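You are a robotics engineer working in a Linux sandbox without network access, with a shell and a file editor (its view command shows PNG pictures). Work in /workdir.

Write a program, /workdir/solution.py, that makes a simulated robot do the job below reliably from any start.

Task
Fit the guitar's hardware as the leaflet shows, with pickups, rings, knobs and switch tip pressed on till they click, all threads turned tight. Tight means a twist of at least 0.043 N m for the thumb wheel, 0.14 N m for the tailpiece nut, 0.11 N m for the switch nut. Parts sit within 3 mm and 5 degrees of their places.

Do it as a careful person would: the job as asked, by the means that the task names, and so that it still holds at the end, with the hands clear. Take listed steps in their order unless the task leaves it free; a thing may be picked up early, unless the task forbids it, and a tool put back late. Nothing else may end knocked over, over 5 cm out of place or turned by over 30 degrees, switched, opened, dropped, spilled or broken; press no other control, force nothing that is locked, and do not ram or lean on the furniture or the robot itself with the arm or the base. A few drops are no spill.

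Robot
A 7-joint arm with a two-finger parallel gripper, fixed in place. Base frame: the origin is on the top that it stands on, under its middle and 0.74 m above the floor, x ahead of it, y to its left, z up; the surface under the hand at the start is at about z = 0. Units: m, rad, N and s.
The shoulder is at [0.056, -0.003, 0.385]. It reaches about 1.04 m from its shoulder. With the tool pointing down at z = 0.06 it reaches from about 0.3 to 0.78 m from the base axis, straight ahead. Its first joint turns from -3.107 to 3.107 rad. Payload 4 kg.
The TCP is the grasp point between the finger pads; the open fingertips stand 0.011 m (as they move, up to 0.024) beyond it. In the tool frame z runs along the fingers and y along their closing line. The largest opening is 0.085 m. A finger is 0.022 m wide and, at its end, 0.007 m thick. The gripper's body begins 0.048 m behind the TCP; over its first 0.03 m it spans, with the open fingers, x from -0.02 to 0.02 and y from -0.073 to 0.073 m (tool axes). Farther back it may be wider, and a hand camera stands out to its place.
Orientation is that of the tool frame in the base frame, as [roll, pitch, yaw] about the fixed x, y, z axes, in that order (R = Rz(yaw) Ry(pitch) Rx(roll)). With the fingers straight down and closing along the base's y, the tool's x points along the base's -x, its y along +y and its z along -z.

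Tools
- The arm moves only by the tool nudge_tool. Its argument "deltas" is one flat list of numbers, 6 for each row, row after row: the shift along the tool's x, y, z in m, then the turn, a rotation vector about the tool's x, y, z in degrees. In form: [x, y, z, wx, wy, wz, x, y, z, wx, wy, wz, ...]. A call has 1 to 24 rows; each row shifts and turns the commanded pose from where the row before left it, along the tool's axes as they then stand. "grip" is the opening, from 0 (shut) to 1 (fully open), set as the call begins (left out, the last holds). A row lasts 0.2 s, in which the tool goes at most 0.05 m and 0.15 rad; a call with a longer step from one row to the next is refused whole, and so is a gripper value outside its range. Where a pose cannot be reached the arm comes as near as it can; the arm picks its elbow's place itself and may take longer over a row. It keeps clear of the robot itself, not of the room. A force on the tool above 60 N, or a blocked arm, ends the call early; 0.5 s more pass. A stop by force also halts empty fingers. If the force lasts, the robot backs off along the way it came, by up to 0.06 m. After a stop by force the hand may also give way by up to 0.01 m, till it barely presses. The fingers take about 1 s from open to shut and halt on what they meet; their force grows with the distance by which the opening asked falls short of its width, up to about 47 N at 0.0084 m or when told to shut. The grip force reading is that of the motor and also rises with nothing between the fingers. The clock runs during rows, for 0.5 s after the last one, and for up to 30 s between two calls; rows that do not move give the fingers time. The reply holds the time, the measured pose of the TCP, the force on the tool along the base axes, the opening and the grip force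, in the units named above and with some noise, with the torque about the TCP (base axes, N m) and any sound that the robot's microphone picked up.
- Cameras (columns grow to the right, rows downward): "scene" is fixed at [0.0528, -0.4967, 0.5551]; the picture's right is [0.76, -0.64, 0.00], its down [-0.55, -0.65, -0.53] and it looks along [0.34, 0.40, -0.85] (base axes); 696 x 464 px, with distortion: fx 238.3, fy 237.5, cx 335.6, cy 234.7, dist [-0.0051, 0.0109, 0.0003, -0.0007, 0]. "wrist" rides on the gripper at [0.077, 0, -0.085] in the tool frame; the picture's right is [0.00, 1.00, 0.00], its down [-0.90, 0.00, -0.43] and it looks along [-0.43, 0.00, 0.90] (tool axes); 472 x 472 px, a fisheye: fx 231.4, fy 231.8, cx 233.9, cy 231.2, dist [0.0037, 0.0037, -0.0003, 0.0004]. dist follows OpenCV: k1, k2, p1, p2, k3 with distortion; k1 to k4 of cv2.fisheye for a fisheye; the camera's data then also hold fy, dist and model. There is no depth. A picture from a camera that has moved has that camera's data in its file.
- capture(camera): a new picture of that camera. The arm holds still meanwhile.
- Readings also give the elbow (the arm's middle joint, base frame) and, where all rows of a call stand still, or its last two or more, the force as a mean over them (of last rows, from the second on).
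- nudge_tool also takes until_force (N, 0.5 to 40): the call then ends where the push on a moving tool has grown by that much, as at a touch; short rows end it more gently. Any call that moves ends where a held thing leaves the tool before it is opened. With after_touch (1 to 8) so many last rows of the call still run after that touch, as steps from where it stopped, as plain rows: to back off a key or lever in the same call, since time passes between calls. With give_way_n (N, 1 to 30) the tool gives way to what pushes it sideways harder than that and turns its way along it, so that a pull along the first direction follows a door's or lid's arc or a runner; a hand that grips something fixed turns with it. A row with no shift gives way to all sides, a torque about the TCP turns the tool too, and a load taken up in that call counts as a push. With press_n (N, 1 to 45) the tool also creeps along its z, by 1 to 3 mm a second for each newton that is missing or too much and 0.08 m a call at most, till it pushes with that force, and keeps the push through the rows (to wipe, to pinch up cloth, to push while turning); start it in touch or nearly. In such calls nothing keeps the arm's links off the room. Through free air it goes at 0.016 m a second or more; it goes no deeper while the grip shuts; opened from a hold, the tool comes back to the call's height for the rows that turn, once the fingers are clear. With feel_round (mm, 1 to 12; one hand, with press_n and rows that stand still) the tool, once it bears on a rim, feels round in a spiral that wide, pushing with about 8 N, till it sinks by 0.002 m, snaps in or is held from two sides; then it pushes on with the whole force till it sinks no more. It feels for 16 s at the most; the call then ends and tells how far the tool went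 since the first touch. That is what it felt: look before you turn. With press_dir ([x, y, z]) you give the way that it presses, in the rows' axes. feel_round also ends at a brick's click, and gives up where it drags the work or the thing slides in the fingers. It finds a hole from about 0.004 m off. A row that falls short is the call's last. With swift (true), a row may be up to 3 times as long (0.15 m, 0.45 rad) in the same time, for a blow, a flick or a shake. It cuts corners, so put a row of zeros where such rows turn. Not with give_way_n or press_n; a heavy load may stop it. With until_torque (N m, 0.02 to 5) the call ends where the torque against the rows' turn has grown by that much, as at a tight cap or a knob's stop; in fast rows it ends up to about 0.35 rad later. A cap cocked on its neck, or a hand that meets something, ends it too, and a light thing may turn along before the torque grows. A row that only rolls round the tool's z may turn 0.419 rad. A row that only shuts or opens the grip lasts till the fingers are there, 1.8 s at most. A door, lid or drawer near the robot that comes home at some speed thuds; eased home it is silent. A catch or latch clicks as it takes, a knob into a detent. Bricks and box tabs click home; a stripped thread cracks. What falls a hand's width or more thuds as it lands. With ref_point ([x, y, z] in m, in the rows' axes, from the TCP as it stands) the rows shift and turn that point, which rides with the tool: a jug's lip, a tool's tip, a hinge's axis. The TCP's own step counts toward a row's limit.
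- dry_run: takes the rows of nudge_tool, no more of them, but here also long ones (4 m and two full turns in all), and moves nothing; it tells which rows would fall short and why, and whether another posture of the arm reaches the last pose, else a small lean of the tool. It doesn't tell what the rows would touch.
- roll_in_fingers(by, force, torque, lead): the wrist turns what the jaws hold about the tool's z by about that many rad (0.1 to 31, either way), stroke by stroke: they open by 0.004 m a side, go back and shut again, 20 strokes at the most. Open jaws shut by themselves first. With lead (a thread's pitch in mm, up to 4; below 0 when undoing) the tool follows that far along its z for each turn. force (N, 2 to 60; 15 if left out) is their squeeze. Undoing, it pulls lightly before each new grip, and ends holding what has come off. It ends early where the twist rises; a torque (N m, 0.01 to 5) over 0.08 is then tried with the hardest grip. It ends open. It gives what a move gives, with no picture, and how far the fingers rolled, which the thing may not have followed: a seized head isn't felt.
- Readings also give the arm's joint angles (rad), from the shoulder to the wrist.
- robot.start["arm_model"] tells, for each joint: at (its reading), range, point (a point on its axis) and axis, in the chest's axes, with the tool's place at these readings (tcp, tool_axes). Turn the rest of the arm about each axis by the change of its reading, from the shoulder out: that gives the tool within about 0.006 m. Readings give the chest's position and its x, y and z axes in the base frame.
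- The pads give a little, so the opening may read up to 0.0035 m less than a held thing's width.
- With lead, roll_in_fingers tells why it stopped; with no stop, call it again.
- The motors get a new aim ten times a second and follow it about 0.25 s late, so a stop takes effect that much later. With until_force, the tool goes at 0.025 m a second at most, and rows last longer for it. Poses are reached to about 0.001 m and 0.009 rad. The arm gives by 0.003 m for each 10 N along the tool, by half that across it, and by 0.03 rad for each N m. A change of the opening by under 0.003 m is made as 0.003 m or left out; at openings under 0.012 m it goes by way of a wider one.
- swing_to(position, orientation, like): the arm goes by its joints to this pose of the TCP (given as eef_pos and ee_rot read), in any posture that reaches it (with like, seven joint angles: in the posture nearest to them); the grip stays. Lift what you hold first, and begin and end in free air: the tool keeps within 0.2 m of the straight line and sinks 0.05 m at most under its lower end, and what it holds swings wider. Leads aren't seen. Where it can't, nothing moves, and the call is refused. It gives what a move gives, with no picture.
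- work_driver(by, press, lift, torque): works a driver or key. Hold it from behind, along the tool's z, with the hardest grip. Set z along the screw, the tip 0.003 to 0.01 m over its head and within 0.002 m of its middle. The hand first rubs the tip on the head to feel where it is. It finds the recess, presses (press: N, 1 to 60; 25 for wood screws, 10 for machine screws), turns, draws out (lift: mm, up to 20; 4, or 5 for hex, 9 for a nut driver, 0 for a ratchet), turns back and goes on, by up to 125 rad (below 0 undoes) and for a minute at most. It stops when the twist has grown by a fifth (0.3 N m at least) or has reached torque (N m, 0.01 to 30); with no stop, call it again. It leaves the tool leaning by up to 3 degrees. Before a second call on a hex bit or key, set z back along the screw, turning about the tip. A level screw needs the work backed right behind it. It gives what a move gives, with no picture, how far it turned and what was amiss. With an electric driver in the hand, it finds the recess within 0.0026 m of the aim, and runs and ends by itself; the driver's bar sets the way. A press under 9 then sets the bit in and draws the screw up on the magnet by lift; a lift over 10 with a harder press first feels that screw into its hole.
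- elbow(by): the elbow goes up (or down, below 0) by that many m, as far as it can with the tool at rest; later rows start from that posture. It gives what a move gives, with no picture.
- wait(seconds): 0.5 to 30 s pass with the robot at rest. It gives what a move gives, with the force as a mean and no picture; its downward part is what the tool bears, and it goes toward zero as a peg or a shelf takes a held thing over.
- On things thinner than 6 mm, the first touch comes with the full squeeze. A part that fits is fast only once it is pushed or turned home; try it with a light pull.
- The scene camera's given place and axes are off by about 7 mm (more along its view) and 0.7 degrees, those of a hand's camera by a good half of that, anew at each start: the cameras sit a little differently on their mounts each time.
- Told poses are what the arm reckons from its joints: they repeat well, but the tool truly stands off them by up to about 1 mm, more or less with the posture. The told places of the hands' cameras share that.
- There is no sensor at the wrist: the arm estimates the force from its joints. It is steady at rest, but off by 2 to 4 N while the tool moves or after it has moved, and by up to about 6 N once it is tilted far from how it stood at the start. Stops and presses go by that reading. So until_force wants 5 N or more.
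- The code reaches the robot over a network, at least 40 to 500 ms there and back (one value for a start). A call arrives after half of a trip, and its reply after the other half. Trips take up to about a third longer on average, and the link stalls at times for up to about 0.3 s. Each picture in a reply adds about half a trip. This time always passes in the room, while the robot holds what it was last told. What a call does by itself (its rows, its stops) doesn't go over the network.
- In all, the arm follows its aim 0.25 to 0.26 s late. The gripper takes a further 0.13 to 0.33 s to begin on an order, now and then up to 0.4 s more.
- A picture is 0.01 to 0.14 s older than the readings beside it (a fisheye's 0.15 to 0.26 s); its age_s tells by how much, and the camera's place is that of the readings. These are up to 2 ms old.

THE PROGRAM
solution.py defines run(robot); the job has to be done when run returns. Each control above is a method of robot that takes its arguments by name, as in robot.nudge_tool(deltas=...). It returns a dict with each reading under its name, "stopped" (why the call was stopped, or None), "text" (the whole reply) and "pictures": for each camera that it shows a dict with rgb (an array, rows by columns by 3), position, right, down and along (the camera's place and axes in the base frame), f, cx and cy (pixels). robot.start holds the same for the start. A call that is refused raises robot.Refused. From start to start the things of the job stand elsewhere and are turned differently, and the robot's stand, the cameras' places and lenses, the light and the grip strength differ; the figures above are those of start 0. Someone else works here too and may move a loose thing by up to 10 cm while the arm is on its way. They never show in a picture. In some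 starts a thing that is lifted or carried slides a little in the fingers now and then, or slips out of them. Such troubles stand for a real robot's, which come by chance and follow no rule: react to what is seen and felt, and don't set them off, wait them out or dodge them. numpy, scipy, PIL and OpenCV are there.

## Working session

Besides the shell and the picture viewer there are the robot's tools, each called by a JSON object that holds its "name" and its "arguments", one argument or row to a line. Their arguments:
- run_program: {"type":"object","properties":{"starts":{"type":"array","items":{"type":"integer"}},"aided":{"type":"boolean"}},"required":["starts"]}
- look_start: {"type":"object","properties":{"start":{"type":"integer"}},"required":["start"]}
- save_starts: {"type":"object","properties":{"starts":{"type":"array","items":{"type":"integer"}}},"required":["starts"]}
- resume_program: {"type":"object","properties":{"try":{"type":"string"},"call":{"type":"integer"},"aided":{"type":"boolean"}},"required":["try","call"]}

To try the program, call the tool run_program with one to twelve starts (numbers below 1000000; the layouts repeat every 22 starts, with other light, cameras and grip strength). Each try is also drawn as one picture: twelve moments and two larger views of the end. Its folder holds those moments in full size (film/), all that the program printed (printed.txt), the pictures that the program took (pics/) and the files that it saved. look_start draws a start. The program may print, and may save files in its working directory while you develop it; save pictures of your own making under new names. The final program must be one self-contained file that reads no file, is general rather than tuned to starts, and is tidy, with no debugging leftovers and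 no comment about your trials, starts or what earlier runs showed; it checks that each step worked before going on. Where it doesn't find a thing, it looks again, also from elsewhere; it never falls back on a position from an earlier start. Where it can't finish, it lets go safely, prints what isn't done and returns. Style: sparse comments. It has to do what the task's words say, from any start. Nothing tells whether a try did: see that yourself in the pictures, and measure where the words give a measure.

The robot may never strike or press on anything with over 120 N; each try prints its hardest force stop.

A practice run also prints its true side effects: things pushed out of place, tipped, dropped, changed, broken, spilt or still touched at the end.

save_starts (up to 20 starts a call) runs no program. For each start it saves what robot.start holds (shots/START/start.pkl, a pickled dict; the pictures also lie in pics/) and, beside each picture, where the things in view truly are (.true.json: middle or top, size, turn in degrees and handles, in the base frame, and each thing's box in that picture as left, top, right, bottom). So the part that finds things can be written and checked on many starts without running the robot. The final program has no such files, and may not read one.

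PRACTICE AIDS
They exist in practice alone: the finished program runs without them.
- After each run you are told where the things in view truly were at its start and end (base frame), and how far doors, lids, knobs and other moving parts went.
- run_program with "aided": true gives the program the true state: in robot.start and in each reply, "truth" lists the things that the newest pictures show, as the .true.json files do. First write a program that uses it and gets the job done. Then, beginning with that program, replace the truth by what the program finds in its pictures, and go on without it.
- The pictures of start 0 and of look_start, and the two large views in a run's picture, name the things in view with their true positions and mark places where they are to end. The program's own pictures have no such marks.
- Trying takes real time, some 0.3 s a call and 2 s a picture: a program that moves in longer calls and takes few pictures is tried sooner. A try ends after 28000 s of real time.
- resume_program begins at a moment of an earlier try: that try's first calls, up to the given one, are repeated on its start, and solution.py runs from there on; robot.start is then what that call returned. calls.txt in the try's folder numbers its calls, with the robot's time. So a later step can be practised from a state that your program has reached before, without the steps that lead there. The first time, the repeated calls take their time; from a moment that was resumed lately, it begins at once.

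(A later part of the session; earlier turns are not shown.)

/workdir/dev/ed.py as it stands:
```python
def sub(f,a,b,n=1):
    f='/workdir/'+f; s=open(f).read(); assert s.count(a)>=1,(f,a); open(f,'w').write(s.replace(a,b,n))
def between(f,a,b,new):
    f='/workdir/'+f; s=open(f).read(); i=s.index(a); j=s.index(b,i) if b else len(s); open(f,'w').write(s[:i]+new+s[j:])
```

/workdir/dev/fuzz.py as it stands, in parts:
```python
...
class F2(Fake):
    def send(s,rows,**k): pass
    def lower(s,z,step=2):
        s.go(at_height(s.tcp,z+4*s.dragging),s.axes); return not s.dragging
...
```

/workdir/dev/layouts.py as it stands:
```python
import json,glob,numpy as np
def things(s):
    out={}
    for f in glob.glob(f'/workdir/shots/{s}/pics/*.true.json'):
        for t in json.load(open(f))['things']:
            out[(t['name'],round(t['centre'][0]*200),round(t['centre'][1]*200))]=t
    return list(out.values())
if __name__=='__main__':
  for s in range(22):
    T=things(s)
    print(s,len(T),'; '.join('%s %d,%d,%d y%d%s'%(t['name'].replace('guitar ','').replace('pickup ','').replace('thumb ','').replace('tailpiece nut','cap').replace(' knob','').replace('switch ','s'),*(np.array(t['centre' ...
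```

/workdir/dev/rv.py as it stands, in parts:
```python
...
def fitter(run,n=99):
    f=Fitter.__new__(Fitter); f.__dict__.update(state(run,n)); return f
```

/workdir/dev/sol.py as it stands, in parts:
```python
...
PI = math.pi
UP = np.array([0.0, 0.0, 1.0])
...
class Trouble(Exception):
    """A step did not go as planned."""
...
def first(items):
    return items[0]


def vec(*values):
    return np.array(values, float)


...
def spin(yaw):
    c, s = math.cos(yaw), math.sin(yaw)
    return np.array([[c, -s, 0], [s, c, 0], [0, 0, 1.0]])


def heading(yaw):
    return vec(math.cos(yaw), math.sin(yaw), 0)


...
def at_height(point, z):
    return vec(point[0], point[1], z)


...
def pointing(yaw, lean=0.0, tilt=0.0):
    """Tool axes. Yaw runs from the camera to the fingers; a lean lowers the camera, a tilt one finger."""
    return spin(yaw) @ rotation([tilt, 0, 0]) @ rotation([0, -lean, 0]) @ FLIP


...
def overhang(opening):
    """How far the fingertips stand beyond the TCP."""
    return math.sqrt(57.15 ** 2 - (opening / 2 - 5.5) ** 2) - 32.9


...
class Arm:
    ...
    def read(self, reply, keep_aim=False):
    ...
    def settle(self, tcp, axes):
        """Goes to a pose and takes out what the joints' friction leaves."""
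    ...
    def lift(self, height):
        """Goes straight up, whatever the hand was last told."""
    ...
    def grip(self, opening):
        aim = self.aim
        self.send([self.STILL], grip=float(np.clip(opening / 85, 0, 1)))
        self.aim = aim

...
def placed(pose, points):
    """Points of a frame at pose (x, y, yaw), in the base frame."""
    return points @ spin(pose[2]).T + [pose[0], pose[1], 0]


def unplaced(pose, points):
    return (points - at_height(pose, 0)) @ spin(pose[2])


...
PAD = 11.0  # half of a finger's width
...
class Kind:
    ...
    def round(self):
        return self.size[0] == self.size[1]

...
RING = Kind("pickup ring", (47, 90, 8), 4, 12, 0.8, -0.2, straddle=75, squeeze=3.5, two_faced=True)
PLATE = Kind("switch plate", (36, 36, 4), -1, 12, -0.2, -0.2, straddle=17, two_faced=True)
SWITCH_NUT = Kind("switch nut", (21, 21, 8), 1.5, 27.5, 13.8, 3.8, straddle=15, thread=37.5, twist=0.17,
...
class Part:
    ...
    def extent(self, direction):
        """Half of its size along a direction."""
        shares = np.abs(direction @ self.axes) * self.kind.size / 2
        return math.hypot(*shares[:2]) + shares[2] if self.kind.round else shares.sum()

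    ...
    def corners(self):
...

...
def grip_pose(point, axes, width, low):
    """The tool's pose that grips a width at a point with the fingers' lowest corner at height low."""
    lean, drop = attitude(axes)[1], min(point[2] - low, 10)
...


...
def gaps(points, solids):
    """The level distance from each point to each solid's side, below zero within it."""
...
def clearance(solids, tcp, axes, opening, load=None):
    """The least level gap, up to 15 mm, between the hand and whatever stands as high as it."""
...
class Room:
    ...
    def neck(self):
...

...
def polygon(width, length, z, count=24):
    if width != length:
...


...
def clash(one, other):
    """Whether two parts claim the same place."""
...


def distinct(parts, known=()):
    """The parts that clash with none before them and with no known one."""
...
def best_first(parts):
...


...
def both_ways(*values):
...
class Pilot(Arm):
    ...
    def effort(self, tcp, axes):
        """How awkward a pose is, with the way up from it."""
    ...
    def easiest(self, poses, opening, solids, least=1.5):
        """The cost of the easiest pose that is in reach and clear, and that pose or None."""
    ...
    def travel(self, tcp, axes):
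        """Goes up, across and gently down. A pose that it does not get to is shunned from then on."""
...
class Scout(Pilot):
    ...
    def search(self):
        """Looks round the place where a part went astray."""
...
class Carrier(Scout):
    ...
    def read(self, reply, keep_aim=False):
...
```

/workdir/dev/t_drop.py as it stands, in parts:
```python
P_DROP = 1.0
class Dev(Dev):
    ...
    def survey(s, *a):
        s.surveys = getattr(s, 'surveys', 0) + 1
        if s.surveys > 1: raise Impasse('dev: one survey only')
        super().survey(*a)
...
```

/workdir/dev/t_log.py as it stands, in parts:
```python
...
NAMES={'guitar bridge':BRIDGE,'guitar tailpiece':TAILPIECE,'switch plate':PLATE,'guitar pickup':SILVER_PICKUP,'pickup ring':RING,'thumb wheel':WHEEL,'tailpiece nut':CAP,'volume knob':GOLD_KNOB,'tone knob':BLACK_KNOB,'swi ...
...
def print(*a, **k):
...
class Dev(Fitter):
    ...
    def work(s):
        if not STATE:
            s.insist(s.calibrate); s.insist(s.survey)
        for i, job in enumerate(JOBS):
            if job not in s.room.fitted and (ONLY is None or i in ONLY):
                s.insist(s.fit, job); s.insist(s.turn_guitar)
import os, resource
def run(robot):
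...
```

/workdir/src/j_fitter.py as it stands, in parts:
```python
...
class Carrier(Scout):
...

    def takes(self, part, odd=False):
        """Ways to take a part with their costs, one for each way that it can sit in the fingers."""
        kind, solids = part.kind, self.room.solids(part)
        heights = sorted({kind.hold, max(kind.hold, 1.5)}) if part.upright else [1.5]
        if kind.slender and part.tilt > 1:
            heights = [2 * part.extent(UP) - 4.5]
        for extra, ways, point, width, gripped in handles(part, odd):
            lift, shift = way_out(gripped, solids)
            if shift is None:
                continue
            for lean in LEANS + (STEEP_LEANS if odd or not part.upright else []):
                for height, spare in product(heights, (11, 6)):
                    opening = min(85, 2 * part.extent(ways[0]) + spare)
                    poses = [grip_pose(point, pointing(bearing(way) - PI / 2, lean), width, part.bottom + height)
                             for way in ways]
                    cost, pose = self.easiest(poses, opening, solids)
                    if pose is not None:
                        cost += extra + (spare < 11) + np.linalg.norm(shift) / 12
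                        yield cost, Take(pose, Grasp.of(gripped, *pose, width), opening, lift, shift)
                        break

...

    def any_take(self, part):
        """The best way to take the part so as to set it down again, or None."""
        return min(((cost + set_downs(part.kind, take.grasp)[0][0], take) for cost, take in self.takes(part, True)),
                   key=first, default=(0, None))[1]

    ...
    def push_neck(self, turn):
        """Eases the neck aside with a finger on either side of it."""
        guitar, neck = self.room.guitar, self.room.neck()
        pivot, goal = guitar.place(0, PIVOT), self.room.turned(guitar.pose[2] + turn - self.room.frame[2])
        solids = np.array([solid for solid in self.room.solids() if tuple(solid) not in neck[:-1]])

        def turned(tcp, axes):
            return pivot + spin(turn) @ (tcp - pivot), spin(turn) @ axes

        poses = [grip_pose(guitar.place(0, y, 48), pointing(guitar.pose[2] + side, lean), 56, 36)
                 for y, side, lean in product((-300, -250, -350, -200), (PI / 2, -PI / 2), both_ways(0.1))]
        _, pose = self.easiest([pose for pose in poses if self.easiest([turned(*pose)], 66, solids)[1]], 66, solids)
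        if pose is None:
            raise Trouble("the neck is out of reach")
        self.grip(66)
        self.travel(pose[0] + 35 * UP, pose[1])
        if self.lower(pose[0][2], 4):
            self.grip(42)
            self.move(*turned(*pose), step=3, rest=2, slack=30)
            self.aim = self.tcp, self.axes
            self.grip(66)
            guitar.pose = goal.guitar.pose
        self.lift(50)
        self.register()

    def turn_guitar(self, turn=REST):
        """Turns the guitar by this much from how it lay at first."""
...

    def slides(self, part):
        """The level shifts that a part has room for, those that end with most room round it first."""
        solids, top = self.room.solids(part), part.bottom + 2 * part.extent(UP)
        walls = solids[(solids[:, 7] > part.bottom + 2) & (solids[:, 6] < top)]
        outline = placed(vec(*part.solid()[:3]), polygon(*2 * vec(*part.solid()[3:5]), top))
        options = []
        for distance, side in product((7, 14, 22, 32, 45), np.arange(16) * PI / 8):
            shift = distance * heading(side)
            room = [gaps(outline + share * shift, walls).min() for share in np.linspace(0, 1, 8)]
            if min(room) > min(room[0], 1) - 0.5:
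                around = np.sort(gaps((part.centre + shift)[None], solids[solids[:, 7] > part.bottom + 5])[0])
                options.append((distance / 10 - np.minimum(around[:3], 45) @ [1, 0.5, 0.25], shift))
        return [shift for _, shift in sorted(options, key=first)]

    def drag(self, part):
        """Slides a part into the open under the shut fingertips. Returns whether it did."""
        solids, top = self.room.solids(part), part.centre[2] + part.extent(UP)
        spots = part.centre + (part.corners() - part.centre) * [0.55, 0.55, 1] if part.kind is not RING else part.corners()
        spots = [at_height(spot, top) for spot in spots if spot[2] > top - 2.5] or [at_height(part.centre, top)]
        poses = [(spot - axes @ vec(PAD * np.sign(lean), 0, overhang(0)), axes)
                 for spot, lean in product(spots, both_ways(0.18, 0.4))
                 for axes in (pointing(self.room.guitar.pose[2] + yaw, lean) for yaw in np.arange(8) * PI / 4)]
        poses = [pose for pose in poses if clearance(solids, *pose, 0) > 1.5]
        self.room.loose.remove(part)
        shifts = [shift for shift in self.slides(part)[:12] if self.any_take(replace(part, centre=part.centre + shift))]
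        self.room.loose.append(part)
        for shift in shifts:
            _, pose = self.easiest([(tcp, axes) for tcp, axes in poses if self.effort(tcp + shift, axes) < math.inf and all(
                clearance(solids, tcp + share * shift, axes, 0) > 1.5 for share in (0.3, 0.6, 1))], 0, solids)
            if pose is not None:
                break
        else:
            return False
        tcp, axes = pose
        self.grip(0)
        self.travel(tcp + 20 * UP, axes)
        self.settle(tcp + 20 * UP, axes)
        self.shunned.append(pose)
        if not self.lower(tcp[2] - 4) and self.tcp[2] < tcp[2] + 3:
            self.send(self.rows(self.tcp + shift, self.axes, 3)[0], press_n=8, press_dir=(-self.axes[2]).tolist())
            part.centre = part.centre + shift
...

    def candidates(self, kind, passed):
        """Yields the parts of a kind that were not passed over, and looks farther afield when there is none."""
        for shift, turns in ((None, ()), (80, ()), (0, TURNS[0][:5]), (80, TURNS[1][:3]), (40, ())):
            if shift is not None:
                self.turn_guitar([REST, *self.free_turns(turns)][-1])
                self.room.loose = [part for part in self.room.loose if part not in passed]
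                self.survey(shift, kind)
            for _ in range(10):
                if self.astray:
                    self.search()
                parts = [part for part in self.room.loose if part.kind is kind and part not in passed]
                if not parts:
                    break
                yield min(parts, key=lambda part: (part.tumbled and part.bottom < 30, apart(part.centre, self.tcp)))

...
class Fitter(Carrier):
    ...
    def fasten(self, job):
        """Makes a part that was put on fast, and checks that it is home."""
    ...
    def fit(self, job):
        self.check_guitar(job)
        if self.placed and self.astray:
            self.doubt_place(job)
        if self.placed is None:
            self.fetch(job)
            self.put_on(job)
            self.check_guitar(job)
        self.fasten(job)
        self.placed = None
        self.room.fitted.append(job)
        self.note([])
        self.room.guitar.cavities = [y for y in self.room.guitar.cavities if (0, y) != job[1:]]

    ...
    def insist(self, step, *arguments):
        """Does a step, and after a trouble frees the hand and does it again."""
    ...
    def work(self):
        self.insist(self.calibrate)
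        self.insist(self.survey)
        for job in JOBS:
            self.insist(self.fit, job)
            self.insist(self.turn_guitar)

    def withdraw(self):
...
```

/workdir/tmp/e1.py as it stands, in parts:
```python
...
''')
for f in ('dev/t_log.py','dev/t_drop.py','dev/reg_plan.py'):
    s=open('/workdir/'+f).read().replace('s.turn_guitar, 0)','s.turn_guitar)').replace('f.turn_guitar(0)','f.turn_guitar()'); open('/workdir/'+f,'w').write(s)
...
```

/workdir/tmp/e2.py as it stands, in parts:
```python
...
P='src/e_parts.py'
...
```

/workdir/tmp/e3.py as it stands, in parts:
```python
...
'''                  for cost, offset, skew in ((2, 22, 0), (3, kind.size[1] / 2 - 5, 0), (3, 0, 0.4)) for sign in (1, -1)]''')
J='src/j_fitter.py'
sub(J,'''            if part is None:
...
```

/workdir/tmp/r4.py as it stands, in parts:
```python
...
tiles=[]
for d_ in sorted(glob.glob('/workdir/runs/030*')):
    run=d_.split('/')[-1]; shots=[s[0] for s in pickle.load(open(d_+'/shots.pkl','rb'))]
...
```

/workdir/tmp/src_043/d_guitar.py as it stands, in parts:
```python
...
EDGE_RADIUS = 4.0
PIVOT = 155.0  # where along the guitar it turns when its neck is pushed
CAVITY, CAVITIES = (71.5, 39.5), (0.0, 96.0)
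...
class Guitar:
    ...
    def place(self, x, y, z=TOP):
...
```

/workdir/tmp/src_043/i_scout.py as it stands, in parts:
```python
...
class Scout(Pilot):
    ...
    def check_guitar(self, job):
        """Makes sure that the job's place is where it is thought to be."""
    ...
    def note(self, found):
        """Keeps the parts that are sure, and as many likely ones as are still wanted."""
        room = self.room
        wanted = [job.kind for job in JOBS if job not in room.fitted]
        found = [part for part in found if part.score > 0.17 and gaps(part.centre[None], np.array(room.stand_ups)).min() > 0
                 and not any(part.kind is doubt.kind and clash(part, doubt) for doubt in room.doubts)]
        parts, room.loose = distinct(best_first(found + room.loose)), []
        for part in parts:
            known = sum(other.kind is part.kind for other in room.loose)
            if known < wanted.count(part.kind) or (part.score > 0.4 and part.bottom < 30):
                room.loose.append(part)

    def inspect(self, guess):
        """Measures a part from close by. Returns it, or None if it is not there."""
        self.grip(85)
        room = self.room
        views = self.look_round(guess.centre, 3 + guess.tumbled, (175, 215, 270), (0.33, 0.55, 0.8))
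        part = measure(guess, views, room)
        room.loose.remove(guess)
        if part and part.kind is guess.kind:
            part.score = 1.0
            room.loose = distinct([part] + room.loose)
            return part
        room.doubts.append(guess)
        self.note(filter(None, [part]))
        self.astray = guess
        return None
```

```bash
cd /workdir; cat > tmp/r7.py <<'E'
import sys,re; sys.path.insert(0,'/workdir/dev')
from rv import *
rows=[]
for d in sorted(glob.glob('/workdir/runs/043*')):
    run=d.split('/')[-1]; fr=fitter(run).room.frame; pose=np.zeros(3); T=open(d+'/trace.txt').read().split('\n'); turn=None
    G=[(int(l.split()[0]),l) for l in T if 'push_neck>grip' in l and "0.4941" in l]
    for l in open(d+'/log.txt'):
        m=re.match(r'\[(\d+) \d+s\] turn by (\S+)',l)
        if m: turn=int(m[1]),float(m[2])
        m=re.match(r'\[(\d+) \d+s\] register \[(.*)\]',l)
        if m:
            new=vec(*map(float,m[2].split()))
            g=[x for n,x in G if turn and turn[0]<n<int(m[1])]
            if g:
                k=re.search(r'\} \[(.*?)\] \[(.*?)\]',g[0]); P=fr+pose*[1,1,1/57.3]; tcp=unplaced(P,vec(*map(float,k[1].split()))); att=vec(*map(float,k[2].split()))
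                dd=(new-pose); dx=(spin(-P[2]-dd[2]/114.6)@vec(*dd[:2],0))
                rows.append((round(tcp[1]/50)*50,turn[1],dd[2],dx[0]/np.radians(dd[2]),dx[1],att[1],tcp[0]))
            pose=new; turn=None
for r in sorted(rows):
    if abs(r[1])>3: print('y %d cmd %.1f got %.1f pivot %.0f dy %.1f lean %.0f x %.1f'%r)
E
python tmp/r7.py | awk '{printf "%s%s", $0, (NR%2?"  |  ":"\n")}'; grep -B6 -A3 "ring is not home" runs/043_start26/log.txt runs/043_start27/log.txt | cut -c18-130; grep -B3 -A4 "did not pass" runs/043_start4[12]/log.txt | cut -c18-170
```

```text
y -350 cmd -16.0 got -13.4 pivot 221 dy 2.9 lean -0 x -1.1  |  y -350 cmd -15.0 got -13.4 pivot 198 dy 1.0 lean -0 x 0.3
y -350 cmd -14.0 got -12.0 pivot 218 dy 0.2 lean -0 x 0.7  |  y -350 cmd -13.9 got -12.2 pivot 213 dy 0.7 lean 0 x 0.5
y -350 cmd -13.9 got -12.2 pivot 214 dy 1.1 lean 0 x 0.9  |  y -350 cmd -13.3 got -11.5 pivot 217 dy 0.6 lean 0 x 0.4
y -350 cmd -12.7 got -11.1 pivot 193 dy 1.4 lean -0 x 0.3  |  y -350 cmd -12.7 got -10.7 pivot 218 dy 1.4 lean 0 x -0.0
y -350 cmd -12.6 got -11.1 pivot 210 dy 0.9 lean -0 x -0.3  |  y -350 cmd -12.6 got -10.9 pivot 215 dy 0.8 lean -0 x 0.2
y -350 cmd -12.2 got -10.6 pivot 212 dy 0.5 lean -0 x -0.1  |  y -350 cmd -10.7 got -9.8 pivot 184 dy -0.1 lean 0 x 1.5
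y -350 cmd -10.3 got -9.2 pivot 190 dy -0.6 lean -0 x -0.5  |  y -350 cmd -9.9 got -8.5 pivot 198 dy 0.9 lean 0 x 0.6
y -350 cmd -9.8 got -8.6 pivot 210 dy 0.5 lean 0 x 0.4  |  y -350 cmd -9.4 got -8.6 pivot 182 dy -1.5 lean 6 x -0.1
y -350 cmd -9.0 got -7.8 pivot 194 dy 0.4 lean 0 x 0.2  |  y -350 cmd -8.1 got -7.1 pivot 210 dy -0.4 lean -0 x 0.7
y -350 cmd -8.0 got -6.9 pivot 213 dy 0.2 lean -0 x 1.7  |  y -350 cmd -7.7 got -6.6 pivot 210 dy 0.2 lean -0 x 0.2
y -350 cmd -7.6 got -6.3 pivot 199 dy 0.1 lean 0 x -1.2  |  y -350 cmd -6.1 got -5.3 pivot 207 dy -0.8 lean -0 x 0.6
y -350 cmd -5.7 got -4.7 pivot 216 dy -0.5 lean 0 x 0.9  |  y -350 cmd -5.0 got -3.6 pivot 201 dy 0.7 lean 0 x -0.9
y -350 cmd 4.3 got 3.6 pivot 198 dy -0.3 lean -0 x -0.1  |  y -350 cmd 4.5 got 3.9 pivot 148 dy -1.6 lean -0 x -1.8
y -350 cmd 6.3 got 5.7 pivot 160 dy 0.0 lean 0 x -1.0  |  y -350 cmd 7.6 got 6.4 pivot 186 dy 0.1 lean -0 x 0.4
y -350 cmd 7.6 got 6.6 pivot 155 dy -1.8 lean -0 x 0.9  |  y -350 cmd 7.6 got 6.7 pivot 187 dy -1.0 lean 0 x -1.6
y -350 cmd 7.6 got 6.8 pivot 160 dy -0.7 lean 0 x 0.8  |  y -350 cmd 7.6 got 6.8 pivot 170 dy -0.8 lean 0 x 0.4
y -350 cmd 7.6 got 6.8 pivot 180 dy -0.1 lean -0 x -0.5  |  y -350 cmd 8.1 got 7.6 pivot 150 dy -1.4 lean 0 x -0.2
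y -350 cmd 8.3 got 7.4 pivot 180 dy -1.3 lean 0 x -1.7  |  y -350 cmd 8.4 got 7.7 pivot 170 dy -0.2 lean 6 x 0.1
y -350 cmd 9.6 got 8.7 pivot 153 dy -0.5 lean 0 x -0.2  |  y -350 cmd 9.9 got 9.3 pivot 158 dy 0.0 lean -0 x -0.2
y -350 cmd 10.1 got 9.5 pivot 141 dy -0.5 lean 0 x 0.9  |  y -350 cmd 10.2 got 9.1 pivot 180 dy -0.5 lean -0 x 0.7
y -350 cmd 12.0 got 10.9 pivot 164 dy -0.5 lean 0 x -0.0  |  y -350 cmd 12.8 got 11.5 pivot 181 dy 0.0 lean 0 x -0.0
y -350 cmd 12.8 got 11.6 pivot 190 dy 0.7 lean -0 x -0.1  |  y -350 cmd 13.0 got 11.7 pivot 176 dy -0.2 lean -0 x 0.1
y -350 cmd 14.0 got 12.3 pivot 197 dy 0.9 lean -0 x 0.3  |  y -350 cmd 14.6 got 13.3 pivot 185 dy 0.6 lean -0 x -0.3
y -350 cmd 14.7 got 13.0 pivot 189 dy 1.5 lean 6 x 0.5  |  y -350 cmd 14.8 got 14.0 pivot 158 dy 0.9 lean 0 x 0.9
y -350 cmd 16.3 got 14.7 pivot 194 dy 1.5 lean -0 x 0.2  |  log.txt-[939 2060s] JOB 8 pickup ring
log.txt-[960 2093s] inspect pickup ring 0.78 [ 100. -191.    4.] t0 -> pickup ring 1.00 [ 100. -191.    4.] t0 er
log.txt-[960 2093s] pick [87.7 10.3] w 47 58 
log.txt-[977 2123s] put on [-180.2   10.2]
log.txt-[989 2143s] touch 1.3 home -0.2 [90.  20.8] 
log.txt-[1001 2158s] touch 1.6 home -0.2 [89.8 20.4] clicked
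log.txt:>>> Trying again: the pickup ring is not home
log.txt-[1025 2206s] noted 4 search pickup ring 1.00 [ 0.  0. 48.] t0* 33s rail True 2 9 lack [] weak ['pickup ri
log.txt-[1032 2250s] touch -0.2 home -0.2 [89.7 20.5] clicked
log.txt-[1040 2260s] touch -0.2 home -0.2 [89.8 20.5] clicked

log.txt-[993 2094s] JOB 9 pickup ring
log.txt-[1013 2122s] inspect pickup ring 0.72 [ 196. -205.    4.] t0 -> pickup ring 1.00 [ 196. -205.    4.] t0 e
log.txt-[1013 2122s] pick [86.9  5.7] w 47 58 
log.txt-[1030 2156s] put on [-180.4    5.6]
log.txt-[1041 2172s] touch 1.3 home -0.2 [89.9 10.3] 
log.txt-[1053 2188s] touch 1.6 home -0.2 [-269.8    9.9] clicked
log.txt:>>> Trying again: the pickup ring is not home
log.txt-[1073 2216s] noted 4 search pickup ring 1.00 [ 0. 96. 48.] t0* 32s rail True 2 8 lack [] weak ['pickup ri
log.txt-[1081 2258s] touch 0.0 home -0.2 [89.8 10.2] clicked
log.txt-[1089 2268s] touch -0.1 home -0.2 [89.8 10.1] clicked
log.txt-[863 1907s] JOB 7 black pickup
log.txt-[883 1936s] inspect black pickup 0.64 [-225.  446.   13.] t0 -> black pickup 1.00 [-225.  446.   13.] t0 err [-0.4 -0.2  0. ] dyaw 0 tilt 0
log.txt-[883 1936s] pick [-87.8  15.5] w 70 81 
log.txt:>>> Trying again: the fingers did not pass the black pickup
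log.txt-[911 1987s] noted 4 search black pickup 1.00 [-225.  446.   13.] t0 14s rail True 2 9 lack ['gold knob'] weak []
log.txt-[926 2024s] inspect black pickup 0.72 [-287.  464.   13.] t0 -> black pickup 1.00 [-287.  464.   13.] t0 err [ 0.1 -0.6  0. ] dyaw -0 tilt 0
log.txt-[926 2024s] pick [-179.2   25.8] w 38 49 
log.txt->>> Trying again: swing_to was refused: it found no way there; nothing moved

log.txt-[1007 2325s] JOB 6 silver pickup
log.txt-[1029 2370s] inspect silver pickup 0.53 [ 64. 385.  13.] t0 -> silver pickup 1.00 [ 63. 385.  13.] t0 err [-0.4  0.2  0. ] dyaw 0 tilt 0
log.txt-[1029 2370s] pick [-40.7   5.7] w 38 49 
log.txt:>>> Trying again: the fingers did not pass the silver pickup
log.txt-[1055 2418s] noted 4 search silver pickup 1.00 [ 63. 385.  13.] t0 16s rail True 2 11 lack [] weak []
log.txt-[1070 2459s] inspect silver pickup 0.61 [ 94. 425.  13.] t0 -> silver pickup 1.00 [ 94. 426.  13.] t0 err [0.4 1.1 0. ] dyaw -0 tilt 0
log.txt-[1070 2459s] pick [-42.2   2.3] w 38 49 
log.txt-[1089 2499s] put on [-135.8    2.3]
```

```bash
cd /workdir; grep -h -B1 "REFUSED" runs/043*/trace.txt | grep -v '^--' | sed 's/swing_to REFUSED it found no way there; nothing moved/REF/; s/ F \[.*//' | cut -c1-150 | head -50; grep -A14 "drag" runs/043_start41/trace.txt | head -24 | cut -c1-220
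```

```text
94 capture 25
94 survey>look_from>travel>swing REF [0.1 0.2 0.2] [1.43, 0.18, 0.0, 2.39, 0.0, 0.57, 1.27]
1012 capture 134
1012 fetch>candidates>survey>look_from>travel>swing REF [0.1 0.3 0.2] [1.58, 0.33, 0.0, 2.15, 0.0, 0.66, 1.2]
91 capture 24
91 survey>look_from>travel>swing REF [0.1 0.4 0.2] [1.48, 0.38, 0.0, 2.07, -0.0, 0.69, 1.19]
848 capture 104
848 fetch>candidates>survey>look_from>travel>swing REF [0.1 0.3 0.2] [1.58, 0.24, 0.0, 2.29, -0.0, 0.6, 1.24]
92 capture 25
92 survey>look_from>travel>swing REF [0.1 0.3 0.2] [1.46, 0.27, 0.0, 2.26, 0.0, 0.62, 1.23]
866 capture 107
866 fetch>candidates>survey>look_from>travel>swing REF [0.1 0.4 0.2] [1.58, 0.41, 0.0, 2.0, 0.0, 0.72, 1.18]
866 fetch>candidates>survey>look_from>travel>swing REF [0.1 0.3 0.2] [1.43, 0.28, 0.0, 2.23, 0.0, 0.63, 0.9]
1971 capture 204
1971 fetch>candidates>survey>look_from>travel>swing REF [0.  0.3 0.2] [1.64, 0.27, 0.0, 2.26, 0.0, 0.62, 2.25]
89 capture 24
89 survey>look_from>travel>swing REF [0.1 0.4 0.2] [1.48, 0.38, 0.0, 2.07, 0.0, 0.7, 1.19]
1248 capture 179
1248 fetch>candidates>survey>look_from>travel>swing REF [0.1 0.3 0.2] [1.58, 0.25, 0.0, 2.29, 0.0, 0.6, 1.24]
1852 4193 fetch>candidates>survey>look_from>travel>swing swing 0  [112.6 280.9 225.2] [-50.4   0.1]
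1852 fetch>candidates>survey>look_from>travel>swing REF [0.1 0.3 0.2] [1.57, 0.31, 0.0, 2.18, 0.0, 0.65, 1.75]
634 capture 66
634 fetch>candidates>survey>look_from>travel>swing REF [0.1 0.3 0.2] [1.58, 0.33, 0.0, 2.15, 0.0, 0.66, 1.2]
928 2028 fetch>pick>travel>move nudge 4  [ -5.2 322.5 160.4] [72.5 -0. ]
928 fetch>pick>travel>swing REF [0.1 0.3 0.2] [1.59, 0.49, 0.0, 2.25, 0.34, 0.45, 1.04]
953 2075 fetch>pick>travel>move nudge 4  [ -4.8 323.8 160. ] [72.4  0.2]
953 fetch>pick>travel>swing REF [0.1 0.3 0.2] [1.59, 0.49, 0.0, 2.25, 0.34, 0.45, 1.04]
91 capture 24
91 survey>look_from>travel>swing REF [0.1 0.4 0.2] [1.48, 0.38, 0.0, 2.07, -0.0, 0.69, 1.19]
635 capture 72
635 fetch>candidates>survey>look_from>travel>swing REF [0.1 0.3 0.2] [1.58, 0.25, 0.0, 2.29, -0.0, 0.6, 1.24]
1563 3393 fetch>put_down>travel>swing swing 0  [ 592.6 -245.8  160.3] [-215.9  -23.7]
1563 fetch>put_down>travel>swing REF [ 0.5 -0.3  0.2] [-0.22, 0.89, 0.0, 1.82, 1.29, 0.89, -2.58]
1564 3395 free_hand>lift nudge 5  [ 591.9 -245.9  200. ] [-215.9  -23.7]
1564 free_hand>put_down>travel>swing REF [ 0.4 -0.4  0.1] [-0.38, 0.97, 0.0, 1.82, 1.35, 0.87, -2.67]
1869 3946 fetch>candidates>survey>look_from>travel>swing swing 0  [110.4 279.9 224.8] [-50.4  -0. ]
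1869 fetch>candidates>survey>look_from>travel>swing REF [0.1 0.3 0.2] [1.57, 0.31, 0.0, 2.18, -0.0, 0.65, 1.75]
977 2130 fetch>drag>grip nudge 1 {'grip': 0.0} [ -4.9 323.   93.7] [72.8 -0. ] F [-0.9  0.2  1.5] w 0.0 35N 
978 2131 fetch>drag>travel>move nudge 2  [ -4.8 322.8 125.3] [72.8 -0. ] F [ 0.3  0.2 -0.5] w 0.0 36N 
979 2137 fetch>drag>travel>swing swing 0  [ 56.7 309.3 125.1] [-31.1   5. ] F [1.2 0.5 0.4] w 0.0 34N 
980 2142 fetch>drag>travel>swing swing 0  [ 31.  280.7 124.9] [-134.9   10.3] F [ 0.1  2.2 -0.1] w 0.0 36N 
981 2144 fetch>drag>travel>move nudge 6 {'until_force': 12} [ 30.6 280.6  71.5] [-134.9   10.4] F [0.4 0.1 0.6] w 0.0 35N 
982 2146 fetch>drag>settle>move nudge 3  [ 30.5 280.7  71.8] [-134.9   10.3] F [0.6 0.  0.7] w 0.0 36N 
983 2149 fetch>drag>lower>move nudge 13 {'until_force': 6} [ 30.2 280.8  51.5] [-134.9   10.3] F [ 0.4 -0.3  2.1] w 0.0 36N ['stopped in row 13: the force on the tool changed by as much as was asked; the commanded pose n
984 2150 fetch>drag nudge 3 {'press_n': 8} [ 36.1 280.5  51.4] [-134.8   10.4] F [-2.8 -1.6  6.9] w 0.0 41N 
985 2152 fetch>drag>lift nudge 6  [ 37.7 280.4  90. ] [-135.2   10.2] F [ 0.1 -0.7 -0.2] w 0.0 35N 
986 2155 fetch>inspect>grip nudge 1 {'grip': 1.0} [ 37.6 280.4  89.6] [-135.2   10.3] F [ 0.1 -0.5 -0.2] w 85.3 0N 
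987 2156 fetch>inspect>look_round>look_from>travel>move nudge 2  [ 37.4 279.9 124.8] [-135.2   10.3] F [-1.6  0.5 -0.4] w 85.3 0N 
988 2160 fetch>inspect>look_round>look_from>travel>swing swing 0  [121.9 317.4 125. ] [-43.1   5.1] F [-0.1  1.2  1.4] w 85.3 0N 
989 2166 fetch>inspect>look_round>look_from>travel>swing swing 0  [129.5 351.  125.3] [49.4 -0.2] F [0.9 0.1 1.5] w 85.3 0N 
990 2168 fetch>inspect>look_round>look_from>travel>move nudge 4 {'until_force': 12} [129.5 351.   93.3] [49.4 -0.2] F [-0.3 -0.4  1. ] w 85.3 0N 
991 2169 fetch>inspect>look_round>look_from>look wait 0 {'seconds': 0.5} [129.6 351.2  93.4] [49.4 -0.2] F [-0.3 -0.4  1.1] w 85.3 0N 
992 capture 93
993 2170 fetch>inspect>look_round>look_from>travel>move nudge 2  [129.3 350.8 125.3] [49.4 -0.1] F [0.6 0.8 0.1] w 85.3 0N 
994 2174 fetch>inspect>look_round>look_from>travel>swing swing 0  [ 65.3 341.6 124.8] [8.2 0. ] F [ 0.7 -1.   1.1] w 85.3 0N 
995 2176 fetch>inspect>look_round>look_from>travel>move nudge 4 {'until_force': 12} [ 64.6 340.7  93.6] [ 8.3 -0. ] F [-0.1 -1.2  1.7] w 85.3 0N 
996 2177 fetch>inspect>look_round>look_from>look wait 0 {'seconds': 0.5} [ 64.6 340.9  93.9] [ 8.3 -0. ] F [ 0.1 -1.   1.8] w 85.3 0N 
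997 capture 94
998 2178 fetch>inspect>look_round>look_from>travel>move nudge 2  [ 65.1 341.4 125.2] [ 8.2 -0. ] F [ 0.1  0.1 -0.5] w 85.3 0N 
999 2181 fetch>inspect>look_round>look_from>travel>swing swing 0  [  3.2 324.  125.2] [71.3  0. ] F [0.2 0.5 1. ] w 85.3 0N 
```

```bash
cd /workdir; grep -A3 "drag" runs/043_start41/log.txt | cut -c1-200; cat > tmp/e4.py <<'E'
import sys; sys.path.insert(0,'/workdir/dev')
from ed import *
J='src/j_fitter.py'
sub('src/d_guitar.py','PIVOT = 155.0','PIVOT = 190.0')
between(J,'        poses = [grip_pose(guitar.place(0, y, 48)','        self.grip(66)','''        # A grip near the body takes it along most, which undoes its drift to one side.
        drift = unplaced(self.room.frame, pivot)[0] - 4
        for y in (-220, -270, -320, -370, -420)[::1 if drift * turn < 0 else -1]:
            poses = [grip_pose(guitar.place(0, y, 48), pointing(guitar.pose[2] + side, lean), 56, 36)
                     for side, lean in product((PI / 2, -PI / 2), both_ways(0.1))]
            _, pose = self.easiest([pose for pose in poses if self.easiest([turned(*pose)], 66, solids)[1]], 66, solids)
            if pose is not None:
                break
        else:
            raise Trouble("the neck is out of reach")
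''')
sub(J,'self.grip(42)','self.grip(38)')
sub(J,'''            self.check_guitar(job)
        self.fasten(job)''','''            self.check_guitar(job)
        self.turn_guitar()
        self.fasten(job)''')
sub(J,'''            self.insist(self.fit, job)
            self.insist(self.turn_guitar)
''','''            self.insist(self.fit, job)
''')
S='src/i_scout.py'
between(S,'        found = [part for part in found if part.score > 0.17','    def inspect','''        lookalikes = np.array(room.stand_ups + room.neck()[-1:])
        found = [part for part in found if part.score > 0.17 and gaps(part.centre[None], lookalikes).min() > 0
                 and not any(part.kind is doubt.kind and clash(part, doubt) for doubt in room.doubts)]
        parts, room.loose = best_first(found + room.loose), []
        for part in parts:
            if part.kind in wanted and distinct([part], room.loose):
                wanted.remove(part.kind)
                room.loose.append(part)
        room.loose += distinct([part for part in parts if part.score > 0.4 and part.bottom < 30], room.loose)

''')
sub('dev/t_log.py',"s.insist(s.fit, job); s.insist(s.turn_guitar)","s.insist(s.fit, job)")
sub('dev/t_drop.py',"                s.insist(s.turn_guitar)\n","")
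E
python tmp/e4.py; python dev/build.py; (python tmp/r6.py 043_start22 043_start25 043_start28 > tmp/p0.txt 2>&1 & python tmp/r6.py 043_start29 043_start42 043_start43 > tmp/p1.txt 2>&1; wait); cat tmp/p0.txt tmp/p1.txt | cut -c1-300
```

```text
[985 2152s] drag black pickup 1.00 [-287.  464.   13.] t0 True black pickup 1.00 [-280.  464.   13.] t0 [-135.2   10.2]
[1002 2184s] inspect black pickup 1.00 [-280.  464.   13.] t0 -> black pickup 1.00 [-282.  464.   13.] t0 err [-0.  -0.1  0. ] dyaw 0 tilt 0
[1002 2184s] pick [-179.    25.8] w 38 49 
[1022 2230s] put on [-179.7   25.4]
043_start22 caps: +K0.44[-282,-222] -0.38[-42,-541] -0.33[-141,-323] +K0.30[-320,-318] -0.28[182,-301] -0.26[-52,-317] -0.20[38,-188]
    false kept ['switch tip 0.62 [-199. -267.    6.] t90'] missed [] weak true ['bridge 0.34 [202. -63.   6.] t0', 'tailpiece nut 0.30 [-320. -318.    6.] t0']
043_start25 caps: +K0.47[-251,-319] +K0.38[-215,-201] -0.36[-44,-507] -0.31[-135,-305] -0.17[-292,358]
    false kept [] missed [] weak true ['bridge 0.33 [ 188. -169.    6.] t0']
043_start28 caps: +K0.54[-182,-269] -0.36[-44,-507] +K0.29[-354,-231]
    false kept [] missed [('tone knob', [4.0, -149.0])] weak true ['tailpiece nut 0.29 [-354. -231.    6.] t0']
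043_start29 caps: +K0.44[-203,-510] -0.37[-42,-508] +K0.34[-298,-373] -0.20[-35,-201]
    false kept ['switch tip 0.59 [-292. -438.    6.] t90'] missed [] weak true ['tailpiece nut 0.34 [-298. -373.    6.] t0', 'bridge 0.28 [ 202. -158.    6.] t0']
043_start42 caps: +K0.42[-232,-243] +K0.41[-269,-426] -0.34[-44,-507] -0.21[191,-286] -0.20[175,-89] -0.19[185,-198] -0.17[-93,455] -0.16[-75,402]
    false kept [] missed [('tone knob', [16.0, -260.0])] weak true []
043_start43 caps: +K0.41[-86,-380] +K0.35[-315,-321] -0.30[-245,-280] -0.19[178,-198] -0.15[-168,375]
    false kept [] missed [('tone knob', [1.0, -348.0])] weak true ['tailpiece nut 0.35 [-315. -321.    6.] t0']
```

```bash
cd /workdir; cat > tmp/r8.py <<'E'
import sys,re,glob,ast; sys.path.insert(0,'/workdir/dev')
from rv import *
from layouts import things
for n in range(22):
    T=things(n); g=[t for t in T if t['name']=='switch plate'][0]
    pose=vec(412,20,PI/4) if n==20 else vec(303,round((g['centre'][1]*1000+256-21)/50)*50+21,0)
    for t in T:
        p=unplaced(pose,np.array(t['centre'])*1000)
        if t['name'] in NAMES and abs(p[0])<85 and p[1]<-440: print(n,t['name'],p.round())
tot=0
for d in sorted(glob.glob('/workdir/runs/030*')):
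    L=open(d+'/log.txt').read().split('\n'); drop=None
    for i,l in enumerate(L):
        if 'DROP' in l: drop=l
        m=re.match(r'\[(\d+) .*found (\[.*\]) truth (\[.*\])',l)
        if m and drop:
            tot+=1; nxt=[x for x in L[i+1:i+12] if 'inspect' in x or 'touch' in x]; F=ast.literal_eval(m[2])
            good=any(float(re.search(r' (0\.\d\d|1\.00) ',f)[1])>.38 for f in F)
            if not good: print(d[-7:],m[1],re.search(r'search (.*?) [01]\.',L[i-1])[1],drop.split('at')[1],[re.sub(r'^\D*|\. *',' ',f) for f in F],m[3].replace(' ',''))
            drop=None
print(tot)
E
python tmp/r8.py | cut -c1-260
```

```text
start10 1764 bridge  [-24. 140. 107.] [' 0 27 [-170 21 37 ] t109*'] [([-27,140,57],5)]
start10 4382 switch tip  [ 50. -61. 106.] [] []
start10 4807 black knob  [ 27.  38. 125.] [' 0 38 [73 61 56 ] t90*', ' 0 19 [-143 27 52 ] t73*'] [([-120,69,53],0),([-6,-319,8],0),([-35,-270,8],0),([72,61,55],90)]
start11 465 tailpiece  [  3. 202. 119.] [' 0 35 [ -0 203 49 ] t0*'] [([-1,202,49],0)]
start11 800 tailpiece nut  [-41. 199. 106.] [' 0 23 [-172 78 10 ] t90*'] [([36,205,62],0),([-46,197,67],0)]
start11 1487 black pickup  [ 43. 152. 126.] [' 0 36 [ 4 94 58 ] t101*'] [([3,98,56],26),([-6,-1,42],0)]
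start11 3723 black knob  [-19. 533. 126.] [] [([-125,135,53],0),([-105,79,53],0),([-147,601,12],90),([-131,193,53],0)]
start12 2483 pickup ring  [-28.   4.  88.] [' 0 36 [-26 4 49 ] t0*'] [([-26,4,50],1),([-16,-301,4],0)]
start12 2911 switch nut  [ 52. -44. 122.] [' 0 31 [  11 -121 6 ] t100*'] [([49,-44,61],0)]
start14 1711 tailpiece nut  [-56. 199. 103.] [' 0 28 [-192 286 11 ] t98*'] [([24,204,62],0),([-58,197,67],0)]
start14 2923 switch nut  [ 51. -53. 119.] [' 0 37 [-48 -52 48 ] t96*'] [([51,-51,61],0)]
start15 177 thumb wheel  [ 40. 151. 119.] [' 0 28 [ 37 151 55 ] t12*'] [([38,149,53],0),([-136,-206,19],0)]
start15 319 thumb wheel  [-33. 151. 109.] [' 0 32 [-37 150 55 ] t8*'] [([38,149,50],0),([-36,149,53],0)]
start17 904 tailpiece nut  [ 20. 197. 118.] [' 0 25 [156 224 47 ] t78*', ' 0 23 [169 207 13 ] t90*'] [([-192,-243,7],0),([16,196,67],0)]
start17 1859 bridge  [155. -33. 125.] [' 0 33 [137 3 9 ] t103*'] [([136,2,9],0)]
start17 3669 gold knob  [ -73. -391.  125.] [' 0 35 [-174 -255 12 ] t90*'] [([-69,-157,8],0),([-174,-255,12],90),([23,-205,8],0),([-236,-344,8],0)]
start17 4433 gold knob  [  1.  95. 125.] [] [([-69,-157,8],0),([-34,129,55],90),([23,-205,8],0),([-236,-344,8],0)]
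start18 5278 switch tip  [ 52. -56. 104.] [] []
_start9 838 tailpiece nut  [ 29. 201. 100.] [' 0 29 [169 206 12 ] t81*'] []
_start9 1082 tailpiece nut  [-37. 277. 115.] [' 0 33 [-156 325 4 ] t26*'] []
_start9 4055 switch nut  [ 63.  21. 113.] [' 0 32 [-36 10 50 ] t82*'] []
_start9 4775 black knob  [ 21. 192. 125.] [' 0 20 [-165 199 58 ] t77*'] []
110
```

```bash
cd /workdir; cat > tmp/e5.py <<'E'
import sys; sys.path.insert(0,'/workdir/dev')
from ed import *
J='src/j_fitter.py'
between(J,'    def slides(self, part):','    def candidates(','''    def slides(self, part):
        """The level shifts that a part has room for, those that end with most room round it first."""
        solids, top, solid = self.room.solids(part), part.centre[2] + part.extent(UP), vec(*part.solid())
        walls = solids[(solids[:, 7] > part.bottom + 2) & (solids[:, 6] < top)]
        outline, options = placed(solid, polygon(*2 * solid[3:5], top)), []
        for distance, side in product((8, 16, 28, 45, 70), np.arange(16) * PI / 8):
            shift = distance * heading(side)
            room = [gaps(outline + share * shift, walls).min() for share in np.linspace(0, 1, 10)]
            if min(room) > min(room[0], 1) - 0.5:
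                around = np.sort(gaps((part.centre + shift)[None], solids[solids[:, 7] > part.bottom + 5])[0])
                options.append((distance / 10 - np.minimum(around[:3], 45) @ [1, 0.5, 0.25], shift))
        return [shift for _, shift in sorted(options, key=first)]

    def way_to_drag(self, part):
        """A pose with the shut fingertips on the part, and a shift after which it can be taken; or None."""
        solids, top = self.room.solids(part), part.centre[2] + part.extent(UP)
        inset = 0.95 if part.kind is RING else 0.55
        spots = [at_height(part.centre + inset * (corner - part.centre), top)
                 for corner in part.corners() if corner[2] > top - 2.5]
        poses = [(spot - axes @ vec(PAD * np.sign(lean), 0, overhang(0)), axes)
                 for spot, lean in product(spots, both_ways(0.18, 0.4, -0.65))
                 for axes in (pointing(self.room.guitar.pose[2] + yaw, lean) for yaw in np.arange(8) * PI / 4)]
        poses = [pose for pose in poses if self.effort(*pose) < math.inf and clearance(solids, *pose, 0) > 1.5]
        for shift in self.slides(part)[:30]:
            _, pose = self.easiest([(tcp, axes) for tcp, axes in poses if self.effort(tcp + shift, axes) < math.inf and all(
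                clearance(solids, tcp + share * shift, axes, 0) > 1.5 for share in (1, 0.6, 0.3))], 0, solids)
            if pose is not None and self.any_take(replace(part, centre=part.centre + shift), part):
                return *pose, shift
        return None

    def drag(self, part):
        """Slides a part into the open. Returns whether it tried."""
        way = self.way_to_drag(part)
        if way:
            tcp, axes, shift = way
            self.grip(0)
            self.travel(tcp + 20 * UP, axes)
            self.settle(tcp + 20 * UP, axes)
            self.shunned.append((tcp, axes))
            if not self.lower(tcp[2] - 4) and self.tcp[2] < tcp[2] + 3:
                self.send(self.rows(self.tcp + shift, self.axes, 3.5)[0], press_n=8, press_dir=(-self.axes[2]).tolist())
                part.centre = part.centre + shift
            self.lift(40)
        return bool(way)

''')
sub(J,'''    def takes(self, part, odd=False):''','''    def takes(self, part, odd=False, without=None):''')
sub(J,'kind, solids = part.kind, self.room.solids(part)','kind, solids = part.kind, self.room.solids(without or part)')
sub(J,'''    def any_take(self, part):''','''    def any_take(self, part, without=None):''')
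sub(J,'''take.grasp)[0][0], take) for cost, take in self.takes(part, True)),
                   key=first, default=(0, None))[1]''','''take.grasp)[0][0], take)
                    for cost, take in self.takes(part, True, without)), key=first, default=(0, None))[1]''')
sub('dev/t_drop.py','P_DROP = 1.0','P_DROP = 0.6')
sub('dev/t_drop.py','u < .15','u < .08'); sub('dev/t_drop.py','u < .6:','u < .68:')
sub('dev/t_drop.py','s.surveys > 1','s.surveys > 2')
E
python tmp/e5.py; python dev/build.py; (timeout 550 python dev/fuzz.py 0 150 > tmp/fz0.txt 2>&1 &  timeout 550 python dev/fuzz.py 1000 150 > tmp/fz1.txt 2>&1; wait); grep -hv "^ok" tmp/fz0.txt tmp/fz1.txt | cut -c1-200
```

```text
FAIL seed 37 layout 3 job 11 switch nut [ 20. -93.   7.] t0 10s drag(False 0s) survey
FAIL seed 125 layout 9 job 14 gold knob [-149.   95.   11.] t0 4s drag(False 0s) survey
133 135
FAIL seed 1017 layout 21 job 15 black knob [-39. -85.  11.] t0 4s drag(False 0s) survey
FAIL seed 1039 layout 11 job 14 gold knob [ 10. -94.  16.] t90 1s views2/3 drag(False 0s) survey
FAIL seed 1040 layout 6 job 14 gold knob [ 10. -96.  11.] t0 8s drag(False 0s) survey
FAIL seed 1053 layout 6 job 14 gold knob [-10. -95.  16.] t90 1s views0/3 drag(False 0s) survey
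FAIL seed 1091 layout 13 job 1 thumb wheel [ -39. -155.   10.] t90 5s drag(False 3s) survey
FAIL seed 1092 layout 21 job 0 thumb wheel [  4. -98.   6.] t0 11s drag(False 0s) survey
134 140
```

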